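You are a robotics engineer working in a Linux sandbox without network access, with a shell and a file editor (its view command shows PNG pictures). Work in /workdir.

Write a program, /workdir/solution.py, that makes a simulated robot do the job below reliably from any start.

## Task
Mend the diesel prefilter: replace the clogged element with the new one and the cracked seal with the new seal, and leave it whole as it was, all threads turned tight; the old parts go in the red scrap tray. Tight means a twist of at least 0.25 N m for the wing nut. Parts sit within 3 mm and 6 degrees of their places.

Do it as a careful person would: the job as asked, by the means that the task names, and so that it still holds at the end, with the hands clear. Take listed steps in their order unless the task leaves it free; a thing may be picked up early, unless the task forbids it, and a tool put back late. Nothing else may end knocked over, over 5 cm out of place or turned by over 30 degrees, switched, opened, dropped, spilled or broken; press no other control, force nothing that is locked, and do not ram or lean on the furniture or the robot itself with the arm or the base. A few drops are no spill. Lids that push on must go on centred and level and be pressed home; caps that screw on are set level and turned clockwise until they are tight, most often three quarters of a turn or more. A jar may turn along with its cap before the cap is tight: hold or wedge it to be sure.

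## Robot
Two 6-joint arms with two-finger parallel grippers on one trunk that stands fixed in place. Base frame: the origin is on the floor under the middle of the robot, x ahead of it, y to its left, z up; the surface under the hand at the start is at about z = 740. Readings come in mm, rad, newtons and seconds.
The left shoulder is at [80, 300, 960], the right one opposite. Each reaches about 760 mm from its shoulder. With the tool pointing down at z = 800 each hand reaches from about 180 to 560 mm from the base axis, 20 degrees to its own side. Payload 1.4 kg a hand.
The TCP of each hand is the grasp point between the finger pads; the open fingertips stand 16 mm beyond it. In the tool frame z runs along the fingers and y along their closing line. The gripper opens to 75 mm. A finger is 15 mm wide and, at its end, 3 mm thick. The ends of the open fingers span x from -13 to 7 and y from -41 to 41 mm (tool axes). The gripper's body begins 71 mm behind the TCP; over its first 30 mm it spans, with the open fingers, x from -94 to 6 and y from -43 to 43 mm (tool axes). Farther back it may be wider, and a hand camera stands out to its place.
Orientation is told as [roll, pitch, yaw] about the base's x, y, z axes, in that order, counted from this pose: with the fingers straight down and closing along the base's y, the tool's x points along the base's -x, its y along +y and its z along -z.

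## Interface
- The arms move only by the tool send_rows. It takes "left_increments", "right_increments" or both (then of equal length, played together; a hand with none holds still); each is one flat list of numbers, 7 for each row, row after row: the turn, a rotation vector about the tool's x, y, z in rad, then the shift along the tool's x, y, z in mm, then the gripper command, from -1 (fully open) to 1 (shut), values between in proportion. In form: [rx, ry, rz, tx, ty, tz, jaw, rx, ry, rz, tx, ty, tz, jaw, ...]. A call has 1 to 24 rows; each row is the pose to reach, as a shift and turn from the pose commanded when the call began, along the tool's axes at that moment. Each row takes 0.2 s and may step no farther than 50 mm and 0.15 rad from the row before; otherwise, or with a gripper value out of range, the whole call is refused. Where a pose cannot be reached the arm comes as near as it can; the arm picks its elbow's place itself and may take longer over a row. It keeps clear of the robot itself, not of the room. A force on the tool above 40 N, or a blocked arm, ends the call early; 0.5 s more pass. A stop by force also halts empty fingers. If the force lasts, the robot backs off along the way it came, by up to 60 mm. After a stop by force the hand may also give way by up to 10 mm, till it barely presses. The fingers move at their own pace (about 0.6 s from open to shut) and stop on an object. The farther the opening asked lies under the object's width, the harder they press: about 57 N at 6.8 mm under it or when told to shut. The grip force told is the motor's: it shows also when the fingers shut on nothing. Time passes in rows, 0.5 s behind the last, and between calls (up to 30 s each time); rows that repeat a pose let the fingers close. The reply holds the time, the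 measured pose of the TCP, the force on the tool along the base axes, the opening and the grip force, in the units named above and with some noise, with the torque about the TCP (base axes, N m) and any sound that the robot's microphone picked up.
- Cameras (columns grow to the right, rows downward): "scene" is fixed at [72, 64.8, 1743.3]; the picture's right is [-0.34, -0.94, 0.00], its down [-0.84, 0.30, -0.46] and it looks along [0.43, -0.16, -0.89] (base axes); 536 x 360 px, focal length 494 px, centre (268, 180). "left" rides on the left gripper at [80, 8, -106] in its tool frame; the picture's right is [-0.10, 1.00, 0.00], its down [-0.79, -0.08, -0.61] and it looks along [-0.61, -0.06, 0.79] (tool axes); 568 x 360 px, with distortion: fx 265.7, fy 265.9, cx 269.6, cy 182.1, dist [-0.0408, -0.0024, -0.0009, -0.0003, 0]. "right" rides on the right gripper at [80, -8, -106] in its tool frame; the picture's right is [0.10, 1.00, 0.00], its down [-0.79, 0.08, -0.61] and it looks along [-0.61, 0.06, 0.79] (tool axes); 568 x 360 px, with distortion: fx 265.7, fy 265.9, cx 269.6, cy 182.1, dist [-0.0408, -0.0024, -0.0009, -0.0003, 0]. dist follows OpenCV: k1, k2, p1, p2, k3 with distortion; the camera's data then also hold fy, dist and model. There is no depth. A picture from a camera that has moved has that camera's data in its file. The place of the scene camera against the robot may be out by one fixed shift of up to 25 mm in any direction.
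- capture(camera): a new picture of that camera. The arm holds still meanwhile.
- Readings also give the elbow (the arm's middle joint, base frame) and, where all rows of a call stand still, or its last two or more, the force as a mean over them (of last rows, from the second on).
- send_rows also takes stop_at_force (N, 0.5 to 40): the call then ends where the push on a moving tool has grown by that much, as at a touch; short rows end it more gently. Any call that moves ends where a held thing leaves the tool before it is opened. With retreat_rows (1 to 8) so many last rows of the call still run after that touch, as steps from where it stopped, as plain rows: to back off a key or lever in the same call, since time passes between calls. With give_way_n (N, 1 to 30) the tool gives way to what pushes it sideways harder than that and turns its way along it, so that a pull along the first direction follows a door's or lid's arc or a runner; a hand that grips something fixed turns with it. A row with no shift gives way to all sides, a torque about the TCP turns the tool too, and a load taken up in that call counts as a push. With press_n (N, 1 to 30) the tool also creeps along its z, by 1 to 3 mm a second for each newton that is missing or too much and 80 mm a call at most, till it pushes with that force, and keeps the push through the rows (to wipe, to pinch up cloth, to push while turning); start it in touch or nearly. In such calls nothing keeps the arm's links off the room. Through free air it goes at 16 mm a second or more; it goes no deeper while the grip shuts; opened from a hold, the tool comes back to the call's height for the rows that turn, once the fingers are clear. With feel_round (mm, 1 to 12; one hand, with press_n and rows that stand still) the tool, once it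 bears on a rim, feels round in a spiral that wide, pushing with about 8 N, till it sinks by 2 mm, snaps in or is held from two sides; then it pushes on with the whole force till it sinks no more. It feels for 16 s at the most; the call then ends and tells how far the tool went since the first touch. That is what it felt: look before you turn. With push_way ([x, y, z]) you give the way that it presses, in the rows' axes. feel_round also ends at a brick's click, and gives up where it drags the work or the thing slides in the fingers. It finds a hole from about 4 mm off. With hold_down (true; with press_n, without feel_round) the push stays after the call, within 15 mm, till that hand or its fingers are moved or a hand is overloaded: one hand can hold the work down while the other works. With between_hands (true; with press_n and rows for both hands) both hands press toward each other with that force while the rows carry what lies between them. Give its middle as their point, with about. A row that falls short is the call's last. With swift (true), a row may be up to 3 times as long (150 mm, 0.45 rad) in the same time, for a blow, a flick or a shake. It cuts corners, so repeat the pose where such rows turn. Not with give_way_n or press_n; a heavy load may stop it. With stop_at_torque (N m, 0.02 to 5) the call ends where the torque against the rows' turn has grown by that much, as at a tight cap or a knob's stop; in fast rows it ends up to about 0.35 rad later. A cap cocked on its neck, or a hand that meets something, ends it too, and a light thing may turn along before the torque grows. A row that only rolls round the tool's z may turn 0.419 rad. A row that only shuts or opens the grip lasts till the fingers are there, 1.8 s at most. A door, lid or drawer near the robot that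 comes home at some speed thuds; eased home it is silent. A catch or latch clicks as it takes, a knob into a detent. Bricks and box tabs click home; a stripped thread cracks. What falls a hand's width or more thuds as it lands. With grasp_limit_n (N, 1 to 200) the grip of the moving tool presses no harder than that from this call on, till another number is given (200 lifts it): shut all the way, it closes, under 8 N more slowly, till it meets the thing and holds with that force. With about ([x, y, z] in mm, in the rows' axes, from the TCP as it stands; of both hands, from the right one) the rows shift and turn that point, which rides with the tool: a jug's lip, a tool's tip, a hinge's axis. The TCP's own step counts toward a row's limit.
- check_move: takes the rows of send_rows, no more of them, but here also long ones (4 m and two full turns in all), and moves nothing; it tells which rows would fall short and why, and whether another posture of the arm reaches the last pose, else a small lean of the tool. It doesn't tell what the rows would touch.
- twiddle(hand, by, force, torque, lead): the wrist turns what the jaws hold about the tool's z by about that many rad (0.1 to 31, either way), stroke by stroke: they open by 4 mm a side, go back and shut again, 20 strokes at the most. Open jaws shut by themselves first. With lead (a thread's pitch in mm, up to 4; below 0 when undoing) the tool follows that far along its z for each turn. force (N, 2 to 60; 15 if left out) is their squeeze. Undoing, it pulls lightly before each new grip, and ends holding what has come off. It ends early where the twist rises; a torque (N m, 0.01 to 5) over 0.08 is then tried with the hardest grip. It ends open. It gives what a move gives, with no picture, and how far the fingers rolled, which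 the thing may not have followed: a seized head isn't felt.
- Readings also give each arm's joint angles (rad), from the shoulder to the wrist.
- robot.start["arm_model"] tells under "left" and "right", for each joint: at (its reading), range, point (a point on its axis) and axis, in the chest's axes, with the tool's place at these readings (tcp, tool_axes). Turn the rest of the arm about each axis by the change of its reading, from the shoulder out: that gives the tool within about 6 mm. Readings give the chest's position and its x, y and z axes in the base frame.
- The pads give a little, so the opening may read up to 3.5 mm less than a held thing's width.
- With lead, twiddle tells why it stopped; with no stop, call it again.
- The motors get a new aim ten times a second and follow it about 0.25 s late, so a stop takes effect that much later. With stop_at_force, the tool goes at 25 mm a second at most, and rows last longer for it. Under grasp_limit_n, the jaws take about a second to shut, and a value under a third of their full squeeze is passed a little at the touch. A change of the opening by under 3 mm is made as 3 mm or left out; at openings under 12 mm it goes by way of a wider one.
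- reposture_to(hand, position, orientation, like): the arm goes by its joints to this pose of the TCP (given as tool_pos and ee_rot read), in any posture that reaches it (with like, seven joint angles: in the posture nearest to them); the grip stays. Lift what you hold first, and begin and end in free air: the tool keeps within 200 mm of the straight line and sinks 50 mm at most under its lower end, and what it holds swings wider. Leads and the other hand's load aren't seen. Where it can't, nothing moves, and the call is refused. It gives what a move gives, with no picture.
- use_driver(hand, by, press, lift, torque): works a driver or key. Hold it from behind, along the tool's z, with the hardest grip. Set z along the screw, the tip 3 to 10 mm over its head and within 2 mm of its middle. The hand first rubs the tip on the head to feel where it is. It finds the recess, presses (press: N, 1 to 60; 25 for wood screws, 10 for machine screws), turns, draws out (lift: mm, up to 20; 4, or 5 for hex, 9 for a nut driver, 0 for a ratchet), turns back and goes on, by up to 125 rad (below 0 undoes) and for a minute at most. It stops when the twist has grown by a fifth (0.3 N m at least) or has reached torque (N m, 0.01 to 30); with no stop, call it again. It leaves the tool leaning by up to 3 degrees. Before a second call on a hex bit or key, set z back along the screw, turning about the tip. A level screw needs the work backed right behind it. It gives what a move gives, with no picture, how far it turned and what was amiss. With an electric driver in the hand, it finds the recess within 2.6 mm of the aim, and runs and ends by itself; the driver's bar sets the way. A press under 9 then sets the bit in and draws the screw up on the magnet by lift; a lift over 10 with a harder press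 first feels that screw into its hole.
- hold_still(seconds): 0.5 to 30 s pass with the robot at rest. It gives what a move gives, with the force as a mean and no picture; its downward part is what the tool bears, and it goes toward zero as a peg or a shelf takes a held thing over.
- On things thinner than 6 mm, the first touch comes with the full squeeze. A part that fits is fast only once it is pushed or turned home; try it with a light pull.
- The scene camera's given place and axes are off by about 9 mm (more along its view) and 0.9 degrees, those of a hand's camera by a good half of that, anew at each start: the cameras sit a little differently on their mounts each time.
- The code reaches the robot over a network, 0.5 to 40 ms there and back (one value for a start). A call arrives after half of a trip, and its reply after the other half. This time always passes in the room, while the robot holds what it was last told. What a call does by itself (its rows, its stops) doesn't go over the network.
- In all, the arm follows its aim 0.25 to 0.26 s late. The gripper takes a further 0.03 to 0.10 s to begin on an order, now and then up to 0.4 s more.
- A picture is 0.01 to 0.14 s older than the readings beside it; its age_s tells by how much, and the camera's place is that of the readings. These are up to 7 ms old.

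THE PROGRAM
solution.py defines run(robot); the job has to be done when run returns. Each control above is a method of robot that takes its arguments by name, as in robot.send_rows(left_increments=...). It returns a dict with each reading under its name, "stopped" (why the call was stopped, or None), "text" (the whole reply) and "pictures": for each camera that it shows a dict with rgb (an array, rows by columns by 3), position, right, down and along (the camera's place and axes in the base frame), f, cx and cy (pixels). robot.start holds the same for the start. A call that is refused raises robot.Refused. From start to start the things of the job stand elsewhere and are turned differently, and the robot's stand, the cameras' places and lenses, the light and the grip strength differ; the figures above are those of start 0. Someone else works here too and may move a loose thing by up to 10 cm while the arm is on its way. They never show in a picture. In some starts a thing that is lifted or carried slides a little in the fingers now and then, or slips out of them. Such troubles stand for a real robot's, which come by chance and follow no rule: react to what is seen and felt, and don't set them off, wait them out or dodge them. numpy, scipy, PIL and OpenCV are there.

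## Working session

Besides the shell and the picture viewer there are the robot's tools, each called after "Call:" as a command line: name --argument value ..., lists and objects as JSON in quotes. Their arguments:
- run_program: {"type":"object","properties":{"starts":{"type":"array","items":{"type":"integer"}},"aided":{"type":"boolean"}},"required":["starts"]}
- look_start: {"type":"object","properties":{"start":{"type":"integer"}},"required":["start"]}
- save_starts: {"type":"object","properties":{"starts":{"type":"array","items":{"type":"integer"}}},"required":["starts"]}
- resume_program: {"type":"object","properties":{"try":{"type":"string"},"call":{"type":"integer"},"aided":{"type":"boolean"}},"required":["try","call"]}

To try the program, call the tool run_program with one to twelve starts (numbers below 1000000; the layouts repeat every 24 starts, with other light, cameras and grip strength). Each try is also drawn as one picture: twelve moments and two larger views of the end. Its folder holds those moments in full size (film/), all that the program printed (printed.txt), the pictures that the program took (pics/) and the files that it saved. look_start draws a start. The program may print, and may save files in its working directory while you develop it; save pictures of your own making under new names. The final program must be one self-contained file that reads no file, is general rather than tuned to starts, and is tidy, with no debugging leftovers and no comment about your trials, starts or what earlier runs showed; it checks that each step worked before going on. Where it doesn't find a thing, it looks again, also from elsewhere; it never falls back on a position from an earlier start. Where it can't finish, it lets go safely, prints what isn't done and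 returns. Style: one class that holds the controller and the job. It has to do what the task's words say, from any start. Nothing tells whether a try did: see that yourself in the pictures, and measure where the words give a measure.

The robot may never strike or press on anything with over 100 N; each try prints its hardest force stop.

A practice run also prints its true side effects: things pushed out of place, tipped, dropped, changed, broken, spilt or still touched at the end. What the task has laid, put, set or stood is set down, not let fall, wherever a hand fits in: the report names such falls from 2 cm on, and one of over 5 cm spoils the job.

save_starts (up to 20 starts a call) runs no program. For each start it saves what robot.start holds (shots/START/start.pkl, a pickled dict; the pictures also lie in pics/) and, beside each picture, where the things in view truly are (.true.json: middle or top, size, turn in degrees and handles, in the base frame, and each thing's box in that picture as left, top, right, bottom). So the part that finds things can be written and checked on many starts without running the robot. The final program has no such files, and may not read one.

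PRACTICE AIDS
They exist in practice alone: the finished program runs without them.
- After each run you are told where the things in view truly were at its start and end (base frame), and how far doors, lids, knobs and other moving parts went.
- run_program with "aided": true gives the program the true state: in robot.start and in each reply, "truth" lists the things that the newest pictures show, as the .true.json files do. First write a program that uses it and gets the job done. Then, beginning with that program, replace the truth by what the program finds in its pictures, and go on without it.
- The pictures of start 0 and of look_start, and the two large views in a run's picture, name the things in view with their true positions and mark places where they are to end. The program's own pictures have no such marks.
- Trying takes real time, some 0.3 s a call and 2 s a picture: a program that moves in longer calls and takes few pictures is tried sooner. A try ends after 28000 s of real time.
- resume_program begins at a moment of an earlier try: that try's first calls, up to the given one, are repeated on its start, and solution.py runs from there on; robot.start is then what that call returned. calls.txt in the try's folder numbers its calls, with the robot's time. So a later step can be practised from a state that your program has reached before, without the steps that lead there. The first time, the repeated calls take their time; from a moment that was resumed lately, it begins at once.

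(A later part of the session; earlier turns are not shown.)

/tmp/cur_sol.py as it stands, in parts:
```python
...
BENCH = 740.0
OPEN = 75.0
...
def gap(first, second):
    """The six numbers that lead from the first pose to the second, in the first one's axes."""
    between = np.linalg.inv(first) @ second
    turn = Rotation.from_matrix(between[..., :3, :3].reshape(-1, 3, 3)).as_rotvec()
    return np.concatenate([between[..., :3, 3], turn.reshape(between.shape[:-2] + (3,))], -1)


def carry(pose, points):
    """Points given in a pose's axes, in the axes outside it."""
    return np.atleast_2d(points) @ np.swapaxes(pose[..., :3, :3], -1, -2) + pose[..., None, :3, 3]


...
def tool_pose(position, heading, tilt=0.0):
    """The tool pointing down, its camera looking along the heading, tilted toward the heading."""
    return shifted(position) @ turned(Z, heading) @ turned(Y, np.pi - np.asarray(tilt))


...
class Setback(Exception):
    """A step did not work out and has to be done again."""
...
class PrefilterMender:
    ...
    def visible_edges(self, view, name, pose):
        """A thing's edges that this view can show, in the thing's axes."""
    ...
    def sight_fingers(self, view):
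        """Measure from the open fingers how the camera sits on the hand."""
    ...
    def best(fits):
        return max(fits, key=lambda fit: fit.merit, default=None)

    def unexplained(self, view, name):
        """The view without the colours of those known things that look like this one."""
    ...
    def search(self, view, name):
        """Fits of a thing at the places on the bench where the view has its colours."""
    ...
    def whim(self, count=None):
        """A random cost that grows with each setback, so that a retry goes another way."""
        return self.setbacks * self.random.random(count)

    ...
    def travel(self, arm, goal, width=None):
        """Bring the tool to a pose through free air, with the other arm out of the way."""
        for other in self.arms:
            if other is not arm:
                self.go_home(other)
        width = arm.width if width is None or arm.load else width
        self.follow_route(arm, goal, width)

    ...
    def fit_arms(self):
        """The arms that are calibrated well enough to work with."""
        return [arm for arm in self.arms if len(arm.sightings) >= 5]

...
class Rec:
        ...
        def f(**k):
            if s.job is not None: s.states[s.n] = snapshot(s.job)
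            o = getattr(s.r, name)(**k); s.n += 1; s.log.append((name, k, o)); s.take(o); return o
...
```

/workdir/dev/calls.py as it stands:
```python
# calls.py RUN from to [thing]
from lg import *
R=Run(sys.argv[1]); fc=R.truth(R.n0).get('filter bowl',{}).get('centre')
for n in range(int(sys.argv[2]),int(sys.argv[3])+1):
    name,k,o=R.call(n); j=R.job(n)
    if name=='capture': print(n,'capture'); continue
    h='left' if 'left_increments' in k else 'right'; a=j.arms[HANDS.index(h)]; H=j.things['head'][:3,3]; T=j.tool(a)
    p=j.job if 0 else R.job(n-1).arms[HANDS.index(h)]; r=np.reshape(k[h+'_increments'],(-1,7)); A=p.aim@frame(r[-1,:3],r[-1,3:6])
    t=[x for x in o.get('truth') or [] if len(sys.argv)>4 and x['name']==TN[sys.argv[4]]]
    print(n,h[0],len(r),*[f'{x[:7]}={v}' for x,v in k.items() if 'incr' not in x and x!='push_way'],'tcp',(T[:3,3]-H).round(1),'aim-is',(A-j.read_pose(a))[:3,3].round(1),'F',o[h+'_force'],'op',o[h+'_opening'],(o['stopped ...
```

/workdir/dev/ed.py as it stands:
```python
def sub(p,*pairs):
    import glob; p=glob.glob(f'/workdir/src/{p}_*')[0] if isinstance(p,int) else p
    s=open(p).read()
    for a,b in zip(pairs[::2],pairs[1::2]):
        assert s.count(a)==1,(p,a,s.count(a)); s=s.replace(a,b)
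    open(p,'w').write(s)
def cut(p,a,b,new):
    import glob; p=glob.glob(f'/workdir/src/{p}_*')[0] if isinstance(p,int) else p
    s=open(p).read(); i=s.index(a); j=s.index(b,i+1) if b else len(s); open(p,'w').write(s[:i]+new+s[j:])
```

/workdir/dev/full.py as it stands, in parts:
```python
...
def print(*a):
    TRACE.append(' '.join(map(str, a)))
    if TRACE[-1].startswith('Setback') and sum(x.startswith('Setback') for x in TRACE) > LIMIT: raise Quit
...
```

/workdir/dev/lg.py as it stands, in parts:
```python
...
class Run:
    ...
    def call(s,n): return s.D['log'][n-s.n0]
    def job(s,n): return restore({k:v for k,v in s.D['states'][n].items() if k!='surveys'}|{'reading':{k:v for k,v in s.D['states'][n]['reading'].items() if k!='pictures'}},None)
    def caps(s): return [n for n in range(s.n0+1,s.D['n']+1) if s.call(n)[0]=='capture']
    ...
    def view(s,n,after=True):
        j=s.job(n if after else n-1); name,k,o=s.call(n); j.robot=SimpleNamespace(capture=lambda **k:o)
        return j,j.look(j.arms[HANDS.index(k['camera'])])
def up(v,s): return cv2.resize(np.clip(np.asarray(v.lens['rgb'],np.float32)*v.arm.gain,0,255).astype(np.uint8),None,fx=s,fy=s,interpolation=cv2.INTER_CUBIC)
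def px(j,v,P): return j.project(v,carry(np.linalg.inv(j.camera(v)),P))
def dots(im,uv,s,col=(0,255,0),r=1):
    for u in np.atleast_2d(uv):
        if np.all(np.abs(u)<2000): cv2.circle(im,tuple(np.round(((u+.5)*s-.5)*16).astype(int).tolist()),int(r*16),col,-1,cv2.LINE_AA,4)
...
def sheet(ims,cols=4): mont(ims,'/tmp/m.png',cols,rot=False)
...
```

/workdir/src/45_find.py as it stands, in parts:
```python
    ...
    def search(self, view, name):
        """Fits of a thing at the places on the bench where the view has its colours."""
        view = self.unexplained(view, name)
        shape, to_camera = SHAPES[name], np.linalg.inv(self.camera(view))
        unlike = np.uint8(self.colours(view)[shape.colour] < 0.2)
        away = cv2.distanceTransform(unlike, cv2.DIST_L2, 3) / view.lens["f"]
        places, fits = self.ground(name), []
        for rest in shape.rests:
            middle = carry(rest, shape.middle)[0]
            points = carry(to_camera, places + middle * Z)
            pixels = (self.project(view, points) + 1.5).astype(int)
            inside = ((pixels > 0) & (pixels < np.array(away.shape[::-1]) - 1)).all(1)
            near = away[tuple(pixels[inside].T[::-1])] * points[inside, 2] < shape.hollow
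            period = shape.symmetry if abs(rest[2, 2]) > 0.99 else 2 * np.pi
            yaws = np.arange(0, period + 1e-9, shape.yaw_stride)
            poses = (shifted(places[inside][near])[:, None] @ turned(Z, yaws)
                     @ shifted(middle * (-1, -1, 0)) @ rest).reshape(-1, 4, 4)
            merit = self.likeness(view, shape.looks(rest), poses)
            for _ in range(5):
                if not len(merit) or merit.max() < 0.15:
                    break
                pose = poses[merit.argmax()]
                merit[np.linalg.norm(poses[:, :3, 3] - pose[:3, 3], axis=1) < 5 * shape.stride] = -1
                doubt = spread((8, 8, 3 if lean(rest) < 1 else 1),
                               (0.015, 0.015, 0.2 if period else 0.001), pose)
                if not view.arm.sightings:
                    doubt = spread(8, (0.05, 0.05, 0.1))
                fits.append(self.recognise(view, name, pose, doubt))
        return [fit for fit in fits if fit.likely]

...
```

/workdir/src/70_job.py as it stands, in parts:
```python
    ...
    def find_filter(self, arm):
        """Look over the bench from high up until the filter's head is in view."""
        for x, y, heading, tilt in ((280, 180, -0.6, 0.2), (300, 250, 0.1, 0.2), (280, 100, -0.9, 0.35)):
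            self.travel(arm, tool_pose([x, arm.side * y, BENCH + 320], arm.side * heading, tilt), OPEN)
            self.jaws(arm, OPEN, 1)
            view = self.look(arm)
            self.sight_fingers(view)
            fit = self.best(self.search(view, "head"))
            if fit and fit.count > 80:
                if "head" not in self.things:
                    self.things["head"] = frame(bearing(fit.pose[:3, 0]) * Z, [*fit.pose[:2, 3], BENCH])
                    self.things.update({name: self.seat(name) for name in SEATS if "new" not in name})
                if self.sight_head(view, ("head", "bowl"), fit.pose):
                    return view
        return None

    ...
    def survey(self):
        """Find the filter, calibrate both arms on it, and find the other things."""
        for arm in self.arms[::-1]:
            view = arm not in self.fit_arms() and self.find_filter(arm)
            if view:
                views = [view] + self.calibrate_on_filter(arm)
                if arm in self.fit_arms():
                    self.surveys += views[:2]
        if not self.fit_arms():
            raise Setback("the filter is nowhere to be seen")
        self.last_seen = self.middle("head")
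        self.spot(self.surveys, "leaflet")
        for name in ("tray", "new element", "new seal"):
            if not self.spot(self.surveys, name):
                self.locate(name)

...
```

Call:
run_program --starts '[177,178,188,189,190,191,192,193,194,195,196,197]' --aided true

```text
start 177: the program ran to its end; ended at 887 s after 501 calls; force stops 0; side effects: none; picture: runs/052_start177/film.png
truly, at the start (base frame, mm): new seal middle [272.0, -164.0, 755.0], turned -69.0 degrees; new element middle [321.0, -71.0, 770.0], turned 42.0 degrees; filter bowl middle [450.0, -50.0, 842.0], turned -90.0 degrees; wing nut middle [450.0, -50.0, 899.0], turned -90.0 degrees; clogged element middle [450.0, -50.0, 833.0], turned -90.0 degrees; cracked seal middle [450.0, -50.0, 793.0], turned -90.0 degrees; scrap top [450.0, 220.0, 744.0], turned -90.0 degrees; red scrap tray middle [450.0, 220.0, 755.0], turned -90.0 degrees; seal rest middle [272.0, -164.0, 746.0], turned -69.0 degrees; leaflet middle [698.0, 33.0, 873.0], turned -105.0 degrees
truly, at the end (base frame, mm): new seal middle [450.0, -50.0, 793.0], turned -171.0 degrees; new element middle [450.0, -50.0, 833.0], turned 56.0 degrees; element collar middle [451.0, -50.0, 872.0], turned 83.0 degrees; filter bowl middle [451.0, -50.0, 842.0], turned -91.0 degrees; wing nut middle [450.0, -50.0, 900.0], turned 166.0 degrees; clogged element middle [452.0, 263.0, 774.0], turned -2.0 degrees; cracked seal middle [454.0, 196.0, 747.0], turned -24.0 degrees; scrap top [450.0, 220.0, 744.0], turned -90.0 degrees; red scrap tray middle [450.0, 220.0, 755.0], turned -90.0 degrees; seal rest middle [271.0, -164.0, 746.0], turned -71.0 degrees
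t=887 The filter is mended.

start 178: the program ran to its end; ended at 376 s after 233 calls; force stops 0; side effects: none; picture: runs/052_start178/film.png
truly, at the start (base frame, mm): new seal middle [266.0, -325.0, 755.0], turned -100.0 degrees; new element middle [440.0, -109.0, 770.0], turned -172.0 degrees; element collar middle [350.0, -150.0, 872.0], turned -90.0 degrees; filter bowl middle [350.0, -150.0, 842.0], turned -90.0 degrees; wing nut middle [350.0, -150.0, 899.0], turned -90.0 degrees; clogged element middle [350.0, -150.0, 833.0], turned -90.0 degrees; cracked seal middle [350.0, -150.0, 793.0], turned -90.0 degrees; scrap top [350.0, 120.0, 744.0], turned -90.0 degrees; seal rest middle [266.0, -325.0, 746.0], turned -100.0 degrees; red scrap tray middle [350.0, 120.0, 755.0], turned -90.0 degrees; leaflet middle [624.0, -110.0, 873.0], turned -97.0 degrees
truly, at the end (base frame, mm): new seal middle [266.0, -325.0, 755.0], turned -100.0 degrees; new element middle [440.0, -109.0, 770.0], turned -172.0 degrees; element collar middle [467.0, 97.0, 749.0], turned -32.0 degrees; filter bowl middle [514.0, 305.0, 786.0], turned -31.0 degrees; wing nut middle [478.0, 172.0, 752.0], turned -50.0 degrees; clogged element middle [348.0, 169.0, 774.0], turned -119.0 degrees; cracked seal middle [350.0, -150.0, 793.0], turned -90.0 degrees; scrap top [350.0, 120.0, 744.0], turned -90.0 degrees; seal rest middle [266.0, -325.0, 746.0], turned -100.0 degrees; red scrap tray middle [350.0, 120.0, 755.0], turned -90.0 degrees; leaflet middle [624.0, -110.0, 873.0], turned -97.0 degrees
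t=376 Setback: the hand has no room round the old seal | Setback: the hand has no room round the old seal | Setback: the hand has no room round the old seal | Setback: no hand can get at the old seal | Setback: no hand can get at the old seal | Setback: no hand can get at the old seal | Setback: no hand can get at the old seal | Setback: no hand can get at the old seal | Setback: no hand can get at the

start 188: the program ran to its end; ended at 848 s after 498 calls; force stops 0; side effects: none; picture: runs/052_start188/film.png
truly, at the start (base frame, mm): new seal middle [401.0, -141.0, 755.0], turned -78.0 degrees; new element middle [482.0, -78.0, 770.0], turned 61.0 degrees; element collar middle [400.0, 50.0, 872.0], turned -90.0 degrees; filter bowl middle [400.0, 50.0, 842.0], turned -90.0 degrees; wing nut middle [400.0, 50.0, 899.0], turned -90.0 degrees; clogged element middle [400.0, 50.0, 833.0], turned -90.0 degrees; cracked seal middle [400.0, 50.0, 793.0], turned -90.0 degrees; scrap top [400.0, 320.0, 744.0], turned -90.0 degrees; red scrap tray middle [400.0, 320.0, 755.0], turned -90.0 degrees; seal rest middle [401.0, -141.0, 746.0], turned -78.0 degrees; leaflet middle [677.0, 72.0, 873.0], turned -94.0 degrees
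truly, at the end (base frame, mm): new seal middle [400.0, 50.0, 793.0], turned -67.0 degrees; new element middle [400.0, 51.0, 833.0], turned -61.0 degrees; element collar middle [400.0, 50.0, 872.0], turned -95.0 degrees; filter bowl middle [401.0, 50.0, 842.0], turned -92.0 degrees; wing nut middle [400.0, 50.0, 900.0], turned 150.0 degrees; clogged element middle [403.0, 366.0, 774.0], turned -62.0 degrees; cracked seal middle [399.0, 292.0, 747.0], turned -30.0 degrees; scrap top [400.0, 320.0, 744.0], turned -90.0 degrees; red scrap tray middle [400.0, 320.0, 755.0], turned -90.0 degrees; seal rest middle [400.0, -141.0, 746.0], turned -79.0 degrees
t=848 The filter is mended.

start 189: the program ran to its end; ended at 867 s after 489 calls; force stops 0; side effects: none; picture: runs/052_start189/film.png
truly, at the start (base frame, mm): new seal middle [323.0, -180.0, 755.0], turned -51.0 degrees; new element middle [521.0, -103.0, 770.0], turned -171.0 degrees; element collar middle [450.0, -50.0, 872.0], turned -90.0 degrees; filter bowl middle [450.0, -50.0, 842.0], turned -90.0 degrees; wing nut middle [450.0, -50.0, 899.0], turned -90.0 degrees; clogged element middle [450.0, -50.0, 833.0], turned -90.0 degrees; cracked seal middle [450.0, -50.0, 793.0], turned -90.0 degrees; scrap top [450.0, 220.0, 744.0], turned -90.0 degrees; red scrap tray middle [450.0, 220.0, 755.0], turned -90.0 degrees; seal rest middle [323.0, -180.0, 746.0], turned -51.0 degrees; leaflet middle [673.0, -9.0, 873.0], turned -87.0 degrees
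truly, at the end (base frame, mm): new seal middle [450.0, -50.0, 793.0], turned -69.0 degrees; new element middle [451.0, -50.0, 833.0], turned 54.0 degrees; element collar middle [450.0, -50.0, 872.0], turned -92.0 degrees; filter bowl middle [451.0, -49.0, 842.0], turned -91.0 degrees; wing nut middle [450.0, -50.0, 900.0], turned -151.0 degrees; clogged element middle [454.0, 265.0, 774.0], turned -19.0 degrees; cracked seal middle [456.0, 198.0, 747.0], turned -89.0 degrees; scrap top [450.0, 220.0, 744.0], turned -90.0 degrees; seal rest middle [323.0, -180.0, 746.0], turned -51.0 degrees; red scrap tray middle [450.0, 220.0, 755.0], turned -90.0 degrees
t=867 The filter is mended.

start 190: the program ran to its end; ended at 898 s after 494 calls; force stops 0; side effects: none; picture: runs/052_start190/film.png
truly, at the start (base frame, mm): new seal middle [299.0, -80.0, 755.0], turned -85.0 degrees; new element middle [386.0, -62.0, 770.0], turned 20.0 degrees; filter bowl middle [400.0, 50.0, 842.0], turned -90.0 degrees; wing nut middle [400.0, 50.0, 899.0], turned -90.0 degrees; clogged element middle [400.0, 50.0, 833.0], turned -90.0 degrees; cracked seal middle [400.0, 50.0, 793.0], turned -90.0 degrees; scrap top [400.0, 320.0, 744.0], turned -90.0 degrees; red scrap tray middle [400.0, 320.0, 755.0], turned -90.0 degrees; seal rest middle [299.0, -80.0, 746.0], turned -85.0 degrees; leaflet middle [670.0, -60.0, 873.0], turned -81.0 degrees
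truly, at the end (base frame, mm): new seal middle [400.0, 50.0, 793.0], turned 144.0 degrees; new element middle [400.0, 50.0, 833.0], turned -115.0 degrees; element collar middle [400.0, 50.0, 872.0], turned 147.0 degrees; filter bowl middle [400.0, 49.0, 842.0], turned -94.0 degrees; wing nut middle [400.0, 50.0, 900.0], turned 3.0 degrees; clogged element middle [401.0, 367.0, 774.0], turned 161.0 degrees; cracked seal middle [399.0, 295.0, 747.0], turned -18.0 degrees; scrap top [400.0, 320.0, 744.0], turned -90.0 degrees; red scrap tray middle [400.0, 320.0, 755.0], turned -90.0 degrees; seal rest middle [299.0, -80.0, 746.0], turned -85.0 degrees
t=898 Setback: the collar or something near it has moved | The filter is mended.

start 191: the program ran to its end; ended at 901 s after 498 calls; force stops 0; side effects: none; picture: runs/052_start191/film.png
truly, at the start (base frame, mm): new seal middle [434.0, -236.0, 755.0], turned -71.0 degrees; new element middle [529.0, -236.0, 770.0], turned 93.0 degrees; filter bowl middle [400.0, -50.0, 842.0], turned -90.0 degrees; wing nut middle [400.0, -50.0, 899.0], turned -90.0 degrees; clogged element middle [400.0, -50.0, 833.0], turned -90.0 degrees; cracked seal middle [400.0, -50.0, 793.0], turned -90.0 degrees; scrap top [400.0, 220.0, 744.0], turned -90.0 degrees; seal rest middle [434.0, -236.0, 746.0], turned -71.0 degrees; red scrap tray middle [400.0, 220.0, 755.0], turned -90.0 degrees; leaflet middle [697.0, -74.0, 873.0], turned -100.0 degrees
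truly, at the end (base frame, mm): new seal middle [400.0, -50.0, 793.0], turned -56.0 degrees; new element middle [400.0, -50.0, 833.0], turned -88.0 degrees; element collar middle [400.0, -49.0, 872.0], turned -102.0 degrees; filter bowl middle [401.0, -50.0, 842.0], turned -90.0 degrees; wing nut middle [400.0, -50.0, 900.0], turned -151.0 degrees; clogged element middle [400.0, 266.0, 774.0], turned 165.0 degrees; cracked seal middle [403.0, 195.0, 747.0], turned -33.0 degrees; scrap top [400.0, 220.0, 744.0], turned -90.0 degrees; seal rest middle [434.0, -236.0, 746.0], turned -71.0 degrees; red scrap tray middle [400.0, 220.0, 755.0], turned -90.0 degrees
t=901 Setback: the collar or something near it has moved | The filter is mended.

start 192: the program ran to its end; ended at 1027 s after 578 calls; force stops 1, the hardest at 40 N; side effects: none; picture: runs/052_start192/film.png
truly, at the start (base frame, mm): new seal middle [472.0, -271.0, 755.0], turned -96.0 degrees; new element middle [381.0, -235.0, 770.0], turned 101.0 degrees; element collar middle [500.0, -150.0, 872.0], turned -90.0 degrees; filter bowl middle [500.0, -150.0, 842.0], turned -90.0 degrees; wing nut middle [500.0, -150.0, 899.0], turned -90.0 degrees; clogged element middle [500.0, -150.0, 833.0], turned -90.0 degrees; cracked seal middle [500.0, -150.0, 793.0], turned -90.0 degrees; scrap top [500.0, 120.0, 744.0], turned -90.0 degrees; seal rest middle [472.0, -271.0, 746.0], turned -96.0 degrees; red scrap tray middle [500.0, 120.0, 755.0], turned -90.0 degrees; leaflet middle [735.0, -116.0, 873.0], turned -79.0 degrees
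truly, at the end (base frame, mm): new seal middle [500.0, -150.0, 793.0], turned -84.0 degrees; new element middle [500.0, -150.0, 833.0], turned -49.0 degrees; element collar middle [500.0, -150.0, 872.0], turned 130.0 degrees; filter bowl middle [500.0, -150.0, 842.0], turned -92.0 degrees; wing nut middle [500.0, -150.0, 900.0], turned 54.0 degrees; clogged element middle [488.0, 68.0, 774.0], turned -64.0 degrees; cracked seal middle [500.0, 150.0, 747.0], turned -90.0 degrees; scrap top [500.0, 120.0, 744.0], turned -90.0 degrees; seal rest middle [473.0, -271.0, 746.0], turned -97.0 degrees
t=1027 Setback: the old seal has slipped out of the fingers | Setback: something is in the hand's way | Setback: something is in the hand's way | Setback: something is in the hand's way | The filter is mended.

start 193: the program ran to its end; ended at 907 s after 501 calls; force stops 0; side effects: none; picture: runs/052_start193/film.png
truly, at the start (base frame, mm): new seal middle [419.0, -300.0, 755.0], turned -125.0 degrees; new element middle [442.0, -158.0, 770.0], turned 75.0 degrees; filter bowl middle [400.0, -50.0, 842.0], turned -90.0 degrees; wing nut middle [400.0, -50.0, 899.0], turned -90.0 degrees; clogged element middle [400.0, -50.0, 833.0], turned -90.0 degrees; cracked seal middle [400.0, -50.0, 793.0], turned -90.0 degrees; scrap top [400.0, 220.0, 744.0], turned -90.0 degrees; seal rest middle [419.0, -300.0, 746.0], turned -125.0 degrees; red scrap tray middle [400.0, 220.0, 755.0], turned -90.0 degrees; leaflet middle [666.0, -55.0, 873.0], turned -91.0 degrees
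truly, at the end (base frame, mm): new seal middle [400.0, -50.0, 793.0], turned -54.0 degrees; new element middle [400.0, -50.0, 833.0], turned -60.0 degrees; element collar middle [400.0, -50.0, 872.0], turned 132.0 degrees; filter bowl middle [401.0, -50.0, 842.0], turned 45.0 degrees; wing nut middle [400.0, -50.0, 900.0], turned 73.0 degrees; clogged element middle [401.0, 269.0, 774.0], turned 162.0 degrees; cracked seal middle [406.0, 192.0, 747.0], turned -44.0 degrees; scrap top [400.0, 220.0, 744.0], turned -90.0 degrees; seal rest middle [420.0, -302.0, 746.0], turned -126.0 degrees; red scrap tray middle [400.0, 220.0, 755.0], turned -90.0 degrees
t=907 Setback: the old seal has slipped out of the fingers | The filter is mended.

start 194: the program ran to its end; ended at 858 s after 497 calls; force stops 0; side effects: none; picture: runs/052_start194/film.png
truly, at the start (base frame, mm): new seal middle [486.0, -179.0, 755.0], turned -99.0 degrees; new element middle [475.0, 150.0, 770.0], turned -39.0 degrees; element collar middle [450.0, 50.0, 872.0], turned -90.0 degrees; filter bowl middle [450.0, 50.0, 842.0], turned -90.0 degrees; wing nut middle [450.0, 50.0, 899.0], turned -90.0 degrees; clogged element middle [450.0, 50.0, 833.0], turned -90.0 degrees; cracked seal middle [450.0, 50.0, 793.0], turned -90.0 degrees; scrap top [450.0, 320.0, 744.0], turned -90.0 degrees; red scrap tray middle [450.0, 320.0, 755.0], turned -90.0 degrees; seal rest middle [486.0, -179.0, 746.0], turned -99.0 degrees; leaflet middle [675.0, 84.0, 873.0], turned -102.0 degrees
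truly, at the end (base frame, mm): new seal middle [450.0, 50.0, 793.0], turned -88.0 degrees; new element middle [450.0, 50.0, 833.0], turned 97.0 degrees; element collar middle [451.0, 50.0, 872.0], turned -92.0 degrees; filter bowl middle [450.0, 50.0, 842.0], turned -90.0 degrees; wing nut middle [450.0, 50.0, 900.0], turned 2.0 degrees; clogged element middle [454.0, 369.0, 774.0], turned 166.0 degrees; cracked seal middle [450.0, 294.0, 747.0], turned -51.0 degrees; scrap top [450.0, 320.0, 744.0], turned -90.0 degrees; red scrap tray middle [450.0, 320.0, 755.0], turned -90.0 degrees; seal rest middle [486.0, -179.0, 746.0], turned -99.0 degrees
t=858 The filter is mended.

start 195: the program ran to its end; ended at 1208 s after 830 calls; force stops 0; side effects: none; picture: runs/052_start195/film.png
truly, at the start (base frame, mm): new seal middle [270.0, -262.0, 755.0], turned -112.0 degrees; new element middle [286.0, -176.0, 770.0], turned 70.0 degrees; element collar middle [400.0, -100.0, 872.0], turned -90.0 degrees; filter bowl middle [400.0, -100.0, 842.0], turned -90.0 degrees; wing nut middle [400.0, -100.0, 899.0], turned -90.0 degrees; clogged element middle [400.0, -100.0, 833.0], turned -90.0 degrees; cracked seal middle [400.0, -100.0, 793.0], turned -90.0 degrees; scrap top [400.0, 170.0, 744.0], turned -90.0 degrees; red scrap tray middle [400.0, 170.0, 755.0], turned -90.0 degrees; seal rest middle [270.0, -262.0, 746.0], turned -112.0 degrees; leaflet middle [652.0, -167.0, 873.0], turned -74.0 degrees
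truly, at the end (base frame, mm): new seal middle [400.0, -100.0, 793.0], turned 155.0 degrees; new element middle [400.0, -100.0, 833.0], turned -95.0 degrees; filter bowl middle [400.0, -99.0, 842.0], turned -112.0 degrees; wing nut middle [400.0, -100.0, 900.0], turned -78.0 degrees; clogged element middle [379.0, 125.0, 774.0], turned -70.0 degrees; cracked seal middle [421.0, 218.0, 747.0], turned -75.0 degrees; scrap top [400.0, 170.0, 744.0], turned -90.0 degrees; seal rest middle [270.0, -262.0, 746.0], turned -112.0 degrees; red scrap tray middle [400.0, 170.0, 755.0], turned -90.0 degrees
t=1208 Setback: there is no free way for the hand | Setback: there is no free way for the hand | Setback: the nut has slipped out of the fingers | Setback: the nut does not go over the stud | Setback: the nut does not go over the stud | Setback: the nut does not go over the stud | Setback: the nut does not go over the stud | The filter is mended.

start 196: the program ran to its end; ended at 901 s after 515 calls; force stops 0; side effects: none; picture: runs/052_start196/film.png
truly, at the start (base frame, mm): new seal middle [246.0, -221.0, 755.0], turned -63.0 degrees; new element middle [356.0, -201.0, 770.0], turned -28.0 degrees; element collar middle [400.0, -100.0, 872.0], turned -90.0 degrees; filter bowl middle [400.0, -100.0, 842.0], turned -90.0 degrees; wing nut middle [400.0, -100.0, 899.0], turned -90.0 degrees; clogged element middle [400.0, -100.0, 833.0], turned -90.0 degrees; cracked seal middle [400.0, -100.0, 793.0], turned -90.0 degrees; scrap top [400.0, 170.0, 744.0], turned -90.0 degrees; red scrap tray middle [400.0, 170.0, 755.0], turned -90.0 degrees; seal rest middle [246.0, -221.0, 746.0], turned -63.0 degrees; leaflet middle [689.0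, 24.0, 873.0], turned -98.0 degrees
truly, at the end (base frame, mm): new seal middle [400.0, -100.0, 793.0], turned 130.0 degrees; new element middle [401.0, -100.0, 833.0], turned -59.0 degrees; element collar middle [400.0, -100.0, 872.0], turned -89.0 degrees; filter bowl middle [400.0, -100.0, 842.0], turned -76.0 degrees; wing nut middle [400.0, -100.0, 900.0], turned 64.0 degrees; clogged element middle [401.0, 122.0, 774.0], turned -61.0 degrees; cracked seal middle [421.0, 215.0, 747.0], turned -79.0 degrees; scrap top [400.0, 170.0, 744.0], turned -90.0 degrees; seal rest middle [245.0, -221.0, 746.0], turned -62.0 degrees; red scrap tray middle [400.0, 170.0, 755.0], turned -90.0 degrees
t=901 The filter is mended.

start 197: the program ran to its end; ended at 855 s after 486 calls; force stops 0; side effects: none; picture: runs/052_start197/film.png
truly, at the start (base frame, mm): new seal middle [394.0, -293.0, 755.0], turned -56.0 degrees; new element middle [473.0, -279.0, 770.0], turned -89.0 degrees; element collar middle [450.0, -150.0, 872.0], turned -90.0 degrees; filter bowl middle [450.0, -150.0, 842.0], turned -90.0 degrees; wing nut middle [450.0, -150.0, 899.0], turned -90.0 degrees; clogged element middle [450.0, -150.0, 833.0], turned -90.0 degrees; cracked seal middle [450.0, -150.0, 793.0], turned -90.0 degrees; scrap top [450.0, 120.0, 744.0], turned -90.0 degrees; seal rest middle [394.0, -293.0, 746.0], turned -56.0 degrees; red scrap tray middle [450.0, 120.0, 755.0], turned -90.0 degrees; leaflet middle [647.0, -279.0, 873.0], turned -82.0 degrees
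truly, at the end (base frame, mm): new seal middle [450.0, -150.0, 793.0], turned -59.0 degrees; new element middle [450.0, -149.0, 833.0], turned -89.0 degrees; element collar middle [450.0, -150.0, 872.0], turned 151.0 degrees; filter bowl middle [451.0, -150.0, 842.0], turned -90.0 degrees; wing nut middle [450.0, -150.0, 900.0], turned -164.0 degrees; clogged element middle [435.0, 71.0, 774.0], turned 151.0 degrees; cracked seal middle [470.0, 169.0, 747.0], turned -14.0 degrees; seal rest middle [394.0, -293.0, 746.0], turned -56.0 degrees; leaflet middle [647.0, -279.0, 873.0], turned -82.0 degrees; red scrap tray middle [450.0, 120.0, 755.0], turned -90.0 degrees
t=855 The filter is mended.
```

```bash
cd /workdir && cp -r src src_052; cd runs; sed -n "1,/== STEP take/p" 052_start178/trace.txt | cut -c1-150; grep -E "PICK" 052_start178/trace.txt; echo; sed -n "/== STEP transfer old seal/,/== STEP/p" 052_start192/trace.txt | grep -v -E 'head (left|right)|tray' | cut -c1-190; echo;  sed -n "/== STEP transfer old seal/,/== STEP/p" 052_start193/trace.txt | grep -v -E 'head (left|right)|tray' | cut -c1-150
```

```text
0 t0 == STEP survey
4 t6 head left True shift 18.3
7 t9 head left True shift 9.5
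10 t12 head left True shift 4.5
36 t46 spot leaflet True at [275.8  32.6 132.7] lean 0 err [ 1.8 -7.4  0.2] tilt 0
36 t46 spot tray True at [  0.5 271.1  16.1] lean 1 err [0.5 1.1 1.1] tilt 0
36 t46 spot new element True at [90.3 40.5 29.6] lean 0 err [ 0.3 -0.5 -0.4] tilt 0
36 t46 spot new seal True at [ -85.  -177.8   14.6] lean 0 err [-1.  -2.8 -0.4] tilt 0
36 t46 == STEP take_off_nut
111 t205 PICK bowl left grip 4 cost 11.9
136 t237 PICK collar left grip 4 cost 13.2
162 t268 PICK old element left grip 4 cost 11.9

220 t370 onstud old seal True [0.90 0.63 46] at [-0.1  0.  63.3] lean 2 err [0.9 1.  1.3] tilt 7
220 t370 PICK old seal left grip 0 cost 7.5
231 t392 !! stopped in row 7 (left hand): the held thing left the tool; the commanded pose i @ pick/pick/glide
Setback: the old seal has slipped out of the fingers
237 t402 onstud old seal True [0.15 0.72 29] at [ 8.2 -5.3 62. ] lean 32 err [ 0.2 -0.3  2.5] tilt 37
237 t402 PICK old seal right grip 5 cost 13.8
Setback: something is in the hand's way
253 t432 onstud old seal True [0.71 0.88 46] at [ 8.  -5.2 60.1] lean 37 err [-0.  -0.2  0.6] tilt 37
253 t432 PICK old seal right grip 2 cost 14.1
Setback: something is in the hand's way
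268 t456 onstud old seal True [0.15 0.88 35] at [ 8.2 -6.6 58.5] lean 37 err [ 0.2 -1.6 -1. ] tilt 37
268 t456 PICK old seal right grip 5 cost 16.1
273 t470 !! stopped in row 8 (right hand): the force on the tool passed its limit at 40 N (t @ pick/lower/glide
Setback: something is in the hand's way
285 t490 onstud old seal True [0.67 0.64 35] at [ 7.4 -9.1 58.8] lean 42 err [-0.6 -4.1 -0.7] tilt 37
285 t490 PICK old seal right grip 0 cost 16.5
293 t502 picked 7.8
296 t509 load old seal [0.69 0.73 37] change 1.0 6 open 7.8 at [  0.9 320.5  59.6] lean 20 err [1.9 2.5 2.1] tilt 20
299 t513 load old seal [0.71 0.74 37] change 0.4 2 open 7.8 at [  0.5 294.7  58.5] lean 17 err [0.5 0.7 1.5] tilt 16
301 t515 let go old seal off [1.1 3.8 1.7] F [ 6.9 10.1 -1.6]
313 t537 measure old seal True [0.91 0.90 65] at [ -2.2 302.2  10.9] lean 1 err [-2.2  2.2  3.9] tilt 0
313 t537 == STEP fit_new_seal

216 t374 onstud old seal True [0.87 0.64 41] at [ 0.5 -0.1 64.1] lean 5 err [ 0.5 -0.1  3.1] tilt 0
216 t374 PICK old seal right grip 5 cost 7.4
224 t390 !! stopped in row 5 (right hand): the held thing left the tool; the commanded pose  @ pick/pick/glide
Setback: the old seal has slipped out of the fingers
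231 t403 onstud old seal True [0.80 0.71 42] at [ 3.7  5.6 61.5] lean 24 err [0.7 0.6 0.5] tilt 24
231 t403 PICK old seal right grip 0 cost 9.0
239 t417 picked 8.2
242 t423 load old seal [0.62 0.71 34] change 1.3 3 open 8.2 at [  3.3 239.9  59.3] lean 19 err [-0.7  1.9 -0.2] tilt 19
245 t426 let go old seal off [2.1 0.9 0.2] F [-6.4 -9.7  1.1]
257 t445 measure old seal True [0.95 0.82 63] at [  5.7 242.8  10.2] lean 3 err [-0.3  0.8  3.2] tilt 0
257 t445 == STEP fit_new_seal
```

```bash
cd /workdir/dev && cat > /tmp/c6.py <<'EOF'
import sys; sys.path.insert(0,'/workdir/dev')
from ds import *
R=Run('052_start178'); ims=[]
for n in R.caps():
    if n>37: break
    j,v=R.view(n)
    if v.arm.name!='right': continue
    F=[]; rec=j.recognise; j.recognise=lambda *a,**kw:(F.append(rec(*a,**kw)),F[-1])[1]
    j.search(v,'head'); print(n,len(v.arm.finger_sightings),[(round(f.likeness,2),round(f.share,2),int(f.count),gap(j.things['head'],f.pose)[[0,1,2,5]].round(1)) for f in F][:3])
    im=up(v,1); f=j.best(F)
    if f: dots(im,px(j,v,carry(f.pose,j.visible_edges(v,'head',f.pose)[:,:3])),1)
    ims.append(im[::-1,::-1].copy())
sheet(ims,3)
EOF
python3 /tmp/c6.py
```

```text
30 1 [(np.float64(0.36), np.float64(0.15), 13, array([58.4,  7.3, -3.3, -0.5])), (np.float64(0.03), np.float64(0.3), 45, array([252.2, 113.2,  -0.2,   0.1])), (np.float64(0.16), np.float64(0.19), 25, array([151.8,  56.1,   3.9,  -1.6]))]
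33 2 [(np.float64(0.33), np.float64(0.22), 20, array([-11.8,   1.4,  -4.6,   0.5])), (np.float64(0.38), np.float64(0.1), 9, array([50.1,  3.5, -4.6, -0.6])), (np.float64(0.07), np.float64(0.16), 16, array([70.2, 81.3,  1.5,  1.9]))]
36 3 [(np.float64(-0.17), np.float64(0.16), 17, array([100. ,  90.3,   7.8,   1.9])), (np.float64(0.2), np.float64(0.16), 14, array([301.2, 325. ,   0.6,   2.8]))]
```

View /tmp/m.png

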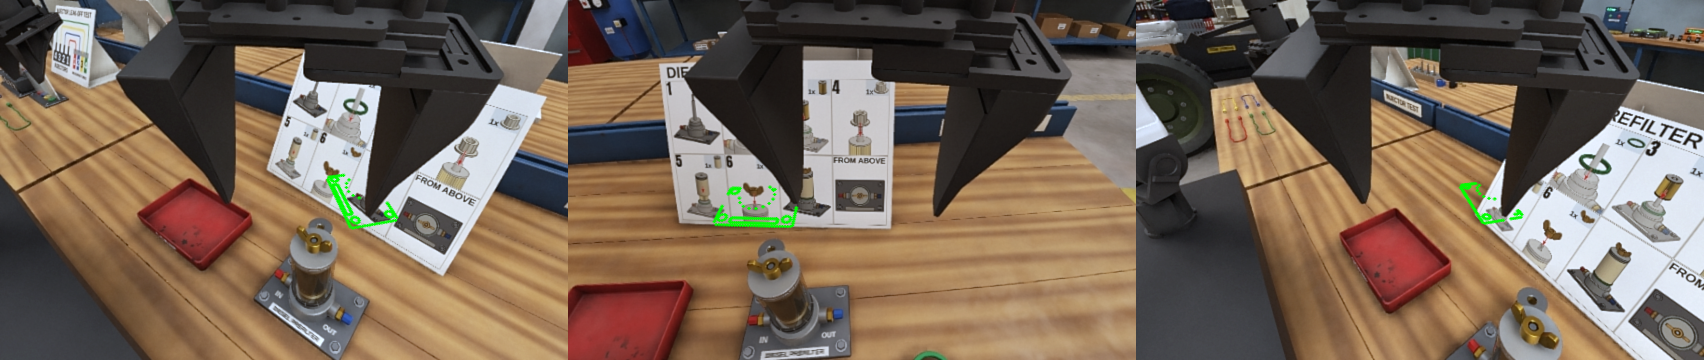

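```bash
cd /workdir && cat > /tmp/e7.py <<'EOF'
import sys; sys.path.insert(0,'/workdir/dev')
from ed import *
sub(45, '''        view = self.unexplained(view, name)
''', '''        view = view if name == "head" else self.unexplained(view, name)
''')
sub(70, '''        for x, y, heading, tilt in ((280, 180, -0.6, 0.2), (300, 250, 0.1, 0.2), (280, 100, -0.9, 0.35)):
            self.travel(arm, tool_pose([x, arm.side * y, BENCH + 320], arm.side * heading, tilt), OPEN)
''', '''        for x, y, heading, tilt in ((280, 180, -0.6, 0.2), (300, 250, 0.1, 0.2), (280, 100, -0.9, 0.35)):
            place = [x, arm.side * y, BENCH + 320] - 10 * self.whim(3)
            self.travel(arm, tool_pose(place, arm.side * heading, tilt), OPEN)
''', '''        if not self.fit_arms():
            raise Setback("the filter is nowhere to be seen")
''', '''        if len(self.fit_arms()) < (2 if self.setbacks < 4 else 1):
            raise Setback("a hand's camera does not find the filter")
''')
EOF
python3 /tmp/e7.py; cat > dev/v10.py <<'EOF'
# first view of each arm: is the head found
from ds import *
for d in sorted(glob.glob('/workdir/runs/'+sys.argv[1]+'*')):
    R=Run(d.split('/')[-1]); done=set(); out=[]
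    for n in R.caps():
        if n>60: break
        h=R.call(n)[1]['camera']
        if h in done: continue
        done.add(h); j,v=R.view(n,after=False); j.sight_fingers(v); f=j.best(j.search(v,'head'))
        out.append(h[0]+(' %.2f %.2f %d'%(f.likeness,f.share,f.count) if f else ' NONE'))
    j=R.job(min(R.D['n'],60)); print(d[-3:],*out,[len(a.sightings) for a in j.arms],end=' | ')
EOF
cd dev; (python3 v10.py 051_ > /tmp/o1 & python3 v10.py 052_ > /tmp/o2; wait; cat /tmp/o1 /tmp/o2)
```

```text
176 l 0.46 0.80 140 r 0.66 0.88 157 [8, 8] | 177 l 0.52 0.89 154 r 0.62 0.98 163 [8, 8] | 178 l 0.48 0.85 157 r 0.65 0.86 123 [0, 8] | 179 l 0.28 0.92 108 r 0.66 0.96 170 [8, 8] | 180 l 0.48 0.90 142 r 0.69 0.88 149 [8, 8] | 181 l 0.52 0.84 158 r 0.71 0.97 147 [8, 9] | 182 l 0.59 0.79 147 r 0.43 0.77 97 [8, 8] | 183 l 0.59 0.87 162 r 0.63 0.95 156 [8, 8] | 184 l 0.48 0.85 145 r 0.61 0.98 160 [9, 8] | 185 l 0.58 0.93 171 r 0.41 0.97 112 [8, 8] | 186 l 0.51 0.76 127 r 0.56 0.79 140 [8, 6] | 187 l 0.48 0.91 148 r NONE [8, 8] | 177 l 0.49 0.91 157 r 0.61 0.98 162 [8, 8] | 178 l 0.51 0.88 161 r 0.66 0.83 120 [0, 8] | 188 l 0.54 0.88 163 r 0.57 0.96 146 [8, 8] | 189 l 0.46 0.92 160 r 0.60 0.93 148 [8, 8] | 190 l 0.54 0.86 161 r 0.44 0.84 129 [8, 8] | 191 l 0.64 0.93 139 r 0.70 0.78 127 [9, 8] | 192 l 0.29 0.88 64 r 0.65 0.96 159 [8, 6] | 193 l NONE r 0.58 0.90 161 [8, 8] | 194 l 0.43 0.82 151 r 0.52 0.92 146 [8, 9] | 195 l 0.47 0.77 123 r 0.62 0.85 141 [9, 8] | 196 l 0.56 0.95 156 r 0.55 0.78 138 [8, 8] | 197 l 0.42 0.91 70 r 0.65 0.99 171 [9, 8] | 
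```

```bash
cd /workdir/dev; python3 calls.py 052_start192 224 246 'old seal' | cut -c1-170; python3 calls.py 052_start192 272 274 'old seal' | cut -c1-170; python3 calls.py 052_start193 220 224 'old seal' | cut -c1-170
```

```text
224 capture
225 l 8 tcp [-30.1  27.7  85.4] aim-is [-0.5  1.8 -7.1] F [-3.1, 2.0, 2.1] op 16.8  | [-1. -1. 62.] t7
226 l 1 tcp [-29.   28.9  85.5] aim-is [-0.7  0.7 -1.8] F [1.3, 0.1, 0.1] op 16.8  | [-1. -1. 62.] t7
227 l 2 tcp [-23.9  22.8  74.6] aim-is [ 0.2 -1.8 -3.6] F [-5.8, 6.4, 0.7] op 17.1  | [-1. -1. 62.] t7
228 l 1 tcp [-22.9  22.9  74.1] aim-is [-1.4 -0.4 -5. ] F [0.6, -1.0, 0.9] op 17.1  | [-1. -1. 62.] t7
229 l 1 tcp [-23.   23.   71.8] aim-is [-1.6 -0.3 -2.9] F [-3.3, 1.6, 0.6] op 16.8  | [-1. -1. 62.] t7
230 l 2 grasp_l=25 tcp [-24.8  22.4  73.8] aim-is [ 0.  -0.3 -5.1] F [-0.8, 1.8, 2.6] op 7.8  | [ 0. -1. 61.] t8
231 l 9 tcp [-21.3  20.5 153.2] aim-is [-3.6  3.3 38.1] F [0.1, -0.8, -0.2] op 0.0 stopped in row 7 (left hand): the held thing left  | [ 8. -5. 59.] t37
232 l 19 tcp [-30.1 291.2 142.6] aim-is [-2.3  0.5  2.1] F [8.3, -2.8, -0.6] op 74.7  | [ 8. -5. 59.] t37
233 l 1 tcp [-30.1 291.3 142.2] aim-is [-2.4  0.4  2.5] F [3.2, -0.9, -0.5] op 74.7  | [ 8. -5. 59.] t37
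234 capture
235 l 11 tcp [-64.2  67.9 157.1] aim-is [ 2.  -2.1  5. ] F [-1.5, 0.0, -0.3] op 74.7  | [ 8. -5. 59.] t37
236 l 1 tcp [-64.2  67.9 157.1] aim-is [ 2.  -2.2  5. ] F [2.0, -0.7, 0.2] op 74.7  | [ 8. -5. 59.] t37
237 capture
238 l 21 tcp [-238.9  609.1  259.4] aim-is [-3.5 -1.2  1.1] F [4.2, 2.8, 1.4] op 74.7  | [ 8. -5. 59.] t37
239 r 14 tcp [-12.7 -15.6 198.5] aim-is [-0.6 -0.8 -0.7] F [7.0, -0.2, 1.1] op 17.1  | [ 8. -5. 59.] t37
240 r 1 tcp [-12.8 -15.6 198.1] aim-is [-0.6 -0.5 -0.3] F [0.6, -0.6, 0.8] op 17.1  | [ 8. -5. 59.] t37
241 capture
242 r 7 tcp [-18.3 -14.8 139. ] aim-is [ -3.1   1.3 -47.3] F [-8.7, -8.8, 16.9] op 16.5  | [ 8. -5. 59.] t37
243 r 6 tcp [-16.3 -17.7 198.3] aim-is [ 0.7 -0.8  3.6] F [-2.3, -0.7, -2.7] op 17.1  | [ 8. -5. 59.] t37
244 r 2 tcp [-16.2 -17.7 198.6] aim-is [ 0.6 -0.6  3.3] F [-1.0, -0.4, -1.0] op 17.1  | [ 8. -5. 59.] t37
245 r 2 tcp [-19.8 -17.8 215.3] aim-is [ 0.4 -1.2  3.1] F [1.6, 0.3, -3.4] op 17.1  | [ 8. -5. 59.] t37
246 r 1 tcp [-14.6 -16.4 199.3] aim-is [-1.6 -0.4 -5.2] F [6.4, -1.1, 1.3] op 17.1  | [ 8. -5. 59.] t37
272 capture
273 r 8 tcp [-11.4 -17.6 115.9] aim-is [ -7.9   3.3 -26.3] F [-0.2, -0.9, 0.5] op 16.5 stopped in row 8 (right hand): the force on the to | [ 8. -5. 59.] t37
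274 r 5 tcp [-16.4 -19.6 197.6] aim-is [1.9 0.6 5. ] F [0.1, -0.6, -2.4] op 16.5  | [ 8. -5. 59.] t37
220 r 7 tcp [-14.1 -37.6  85.1] aim-is [-1.9 -1.1 -2.8] F [-0.8, -0.5, 2.2] op 17.2  | [ 0.  0. 61.] t0
221 r 2 tcp [ -7.8 -30.   75.6] aim-is [-1.1 -0.5 -3.3] F [1.1, -0.5, 0.8] op 17.2  | [ 0.  0. 61.] t0
222 r 1 tcp [-12.4 -30.7  73.1] aim-is [-1.7  0.2 -1.3] F [3.0, 0.3, 1.1] op 17.6  | [ 0.  0. 61.] t0
223 r 2 grasp_l=25 tcp [-13.2 -30.3  74.9] aim-is [-1.5  0.2 -3.5] F [-0.9, -1.6, 1.7] op 8.2  | [ 1.  0. 61.] t5
224 r 9 tcp [-14.6 -28.9 128.8] aim-is [ 1.9 -2.4 63. ] F [-0.3, 0.6, -0.5] op 0.0 stopped in row 5 (right hand): the held thing left | [ 3.  5. 61.] t24
```

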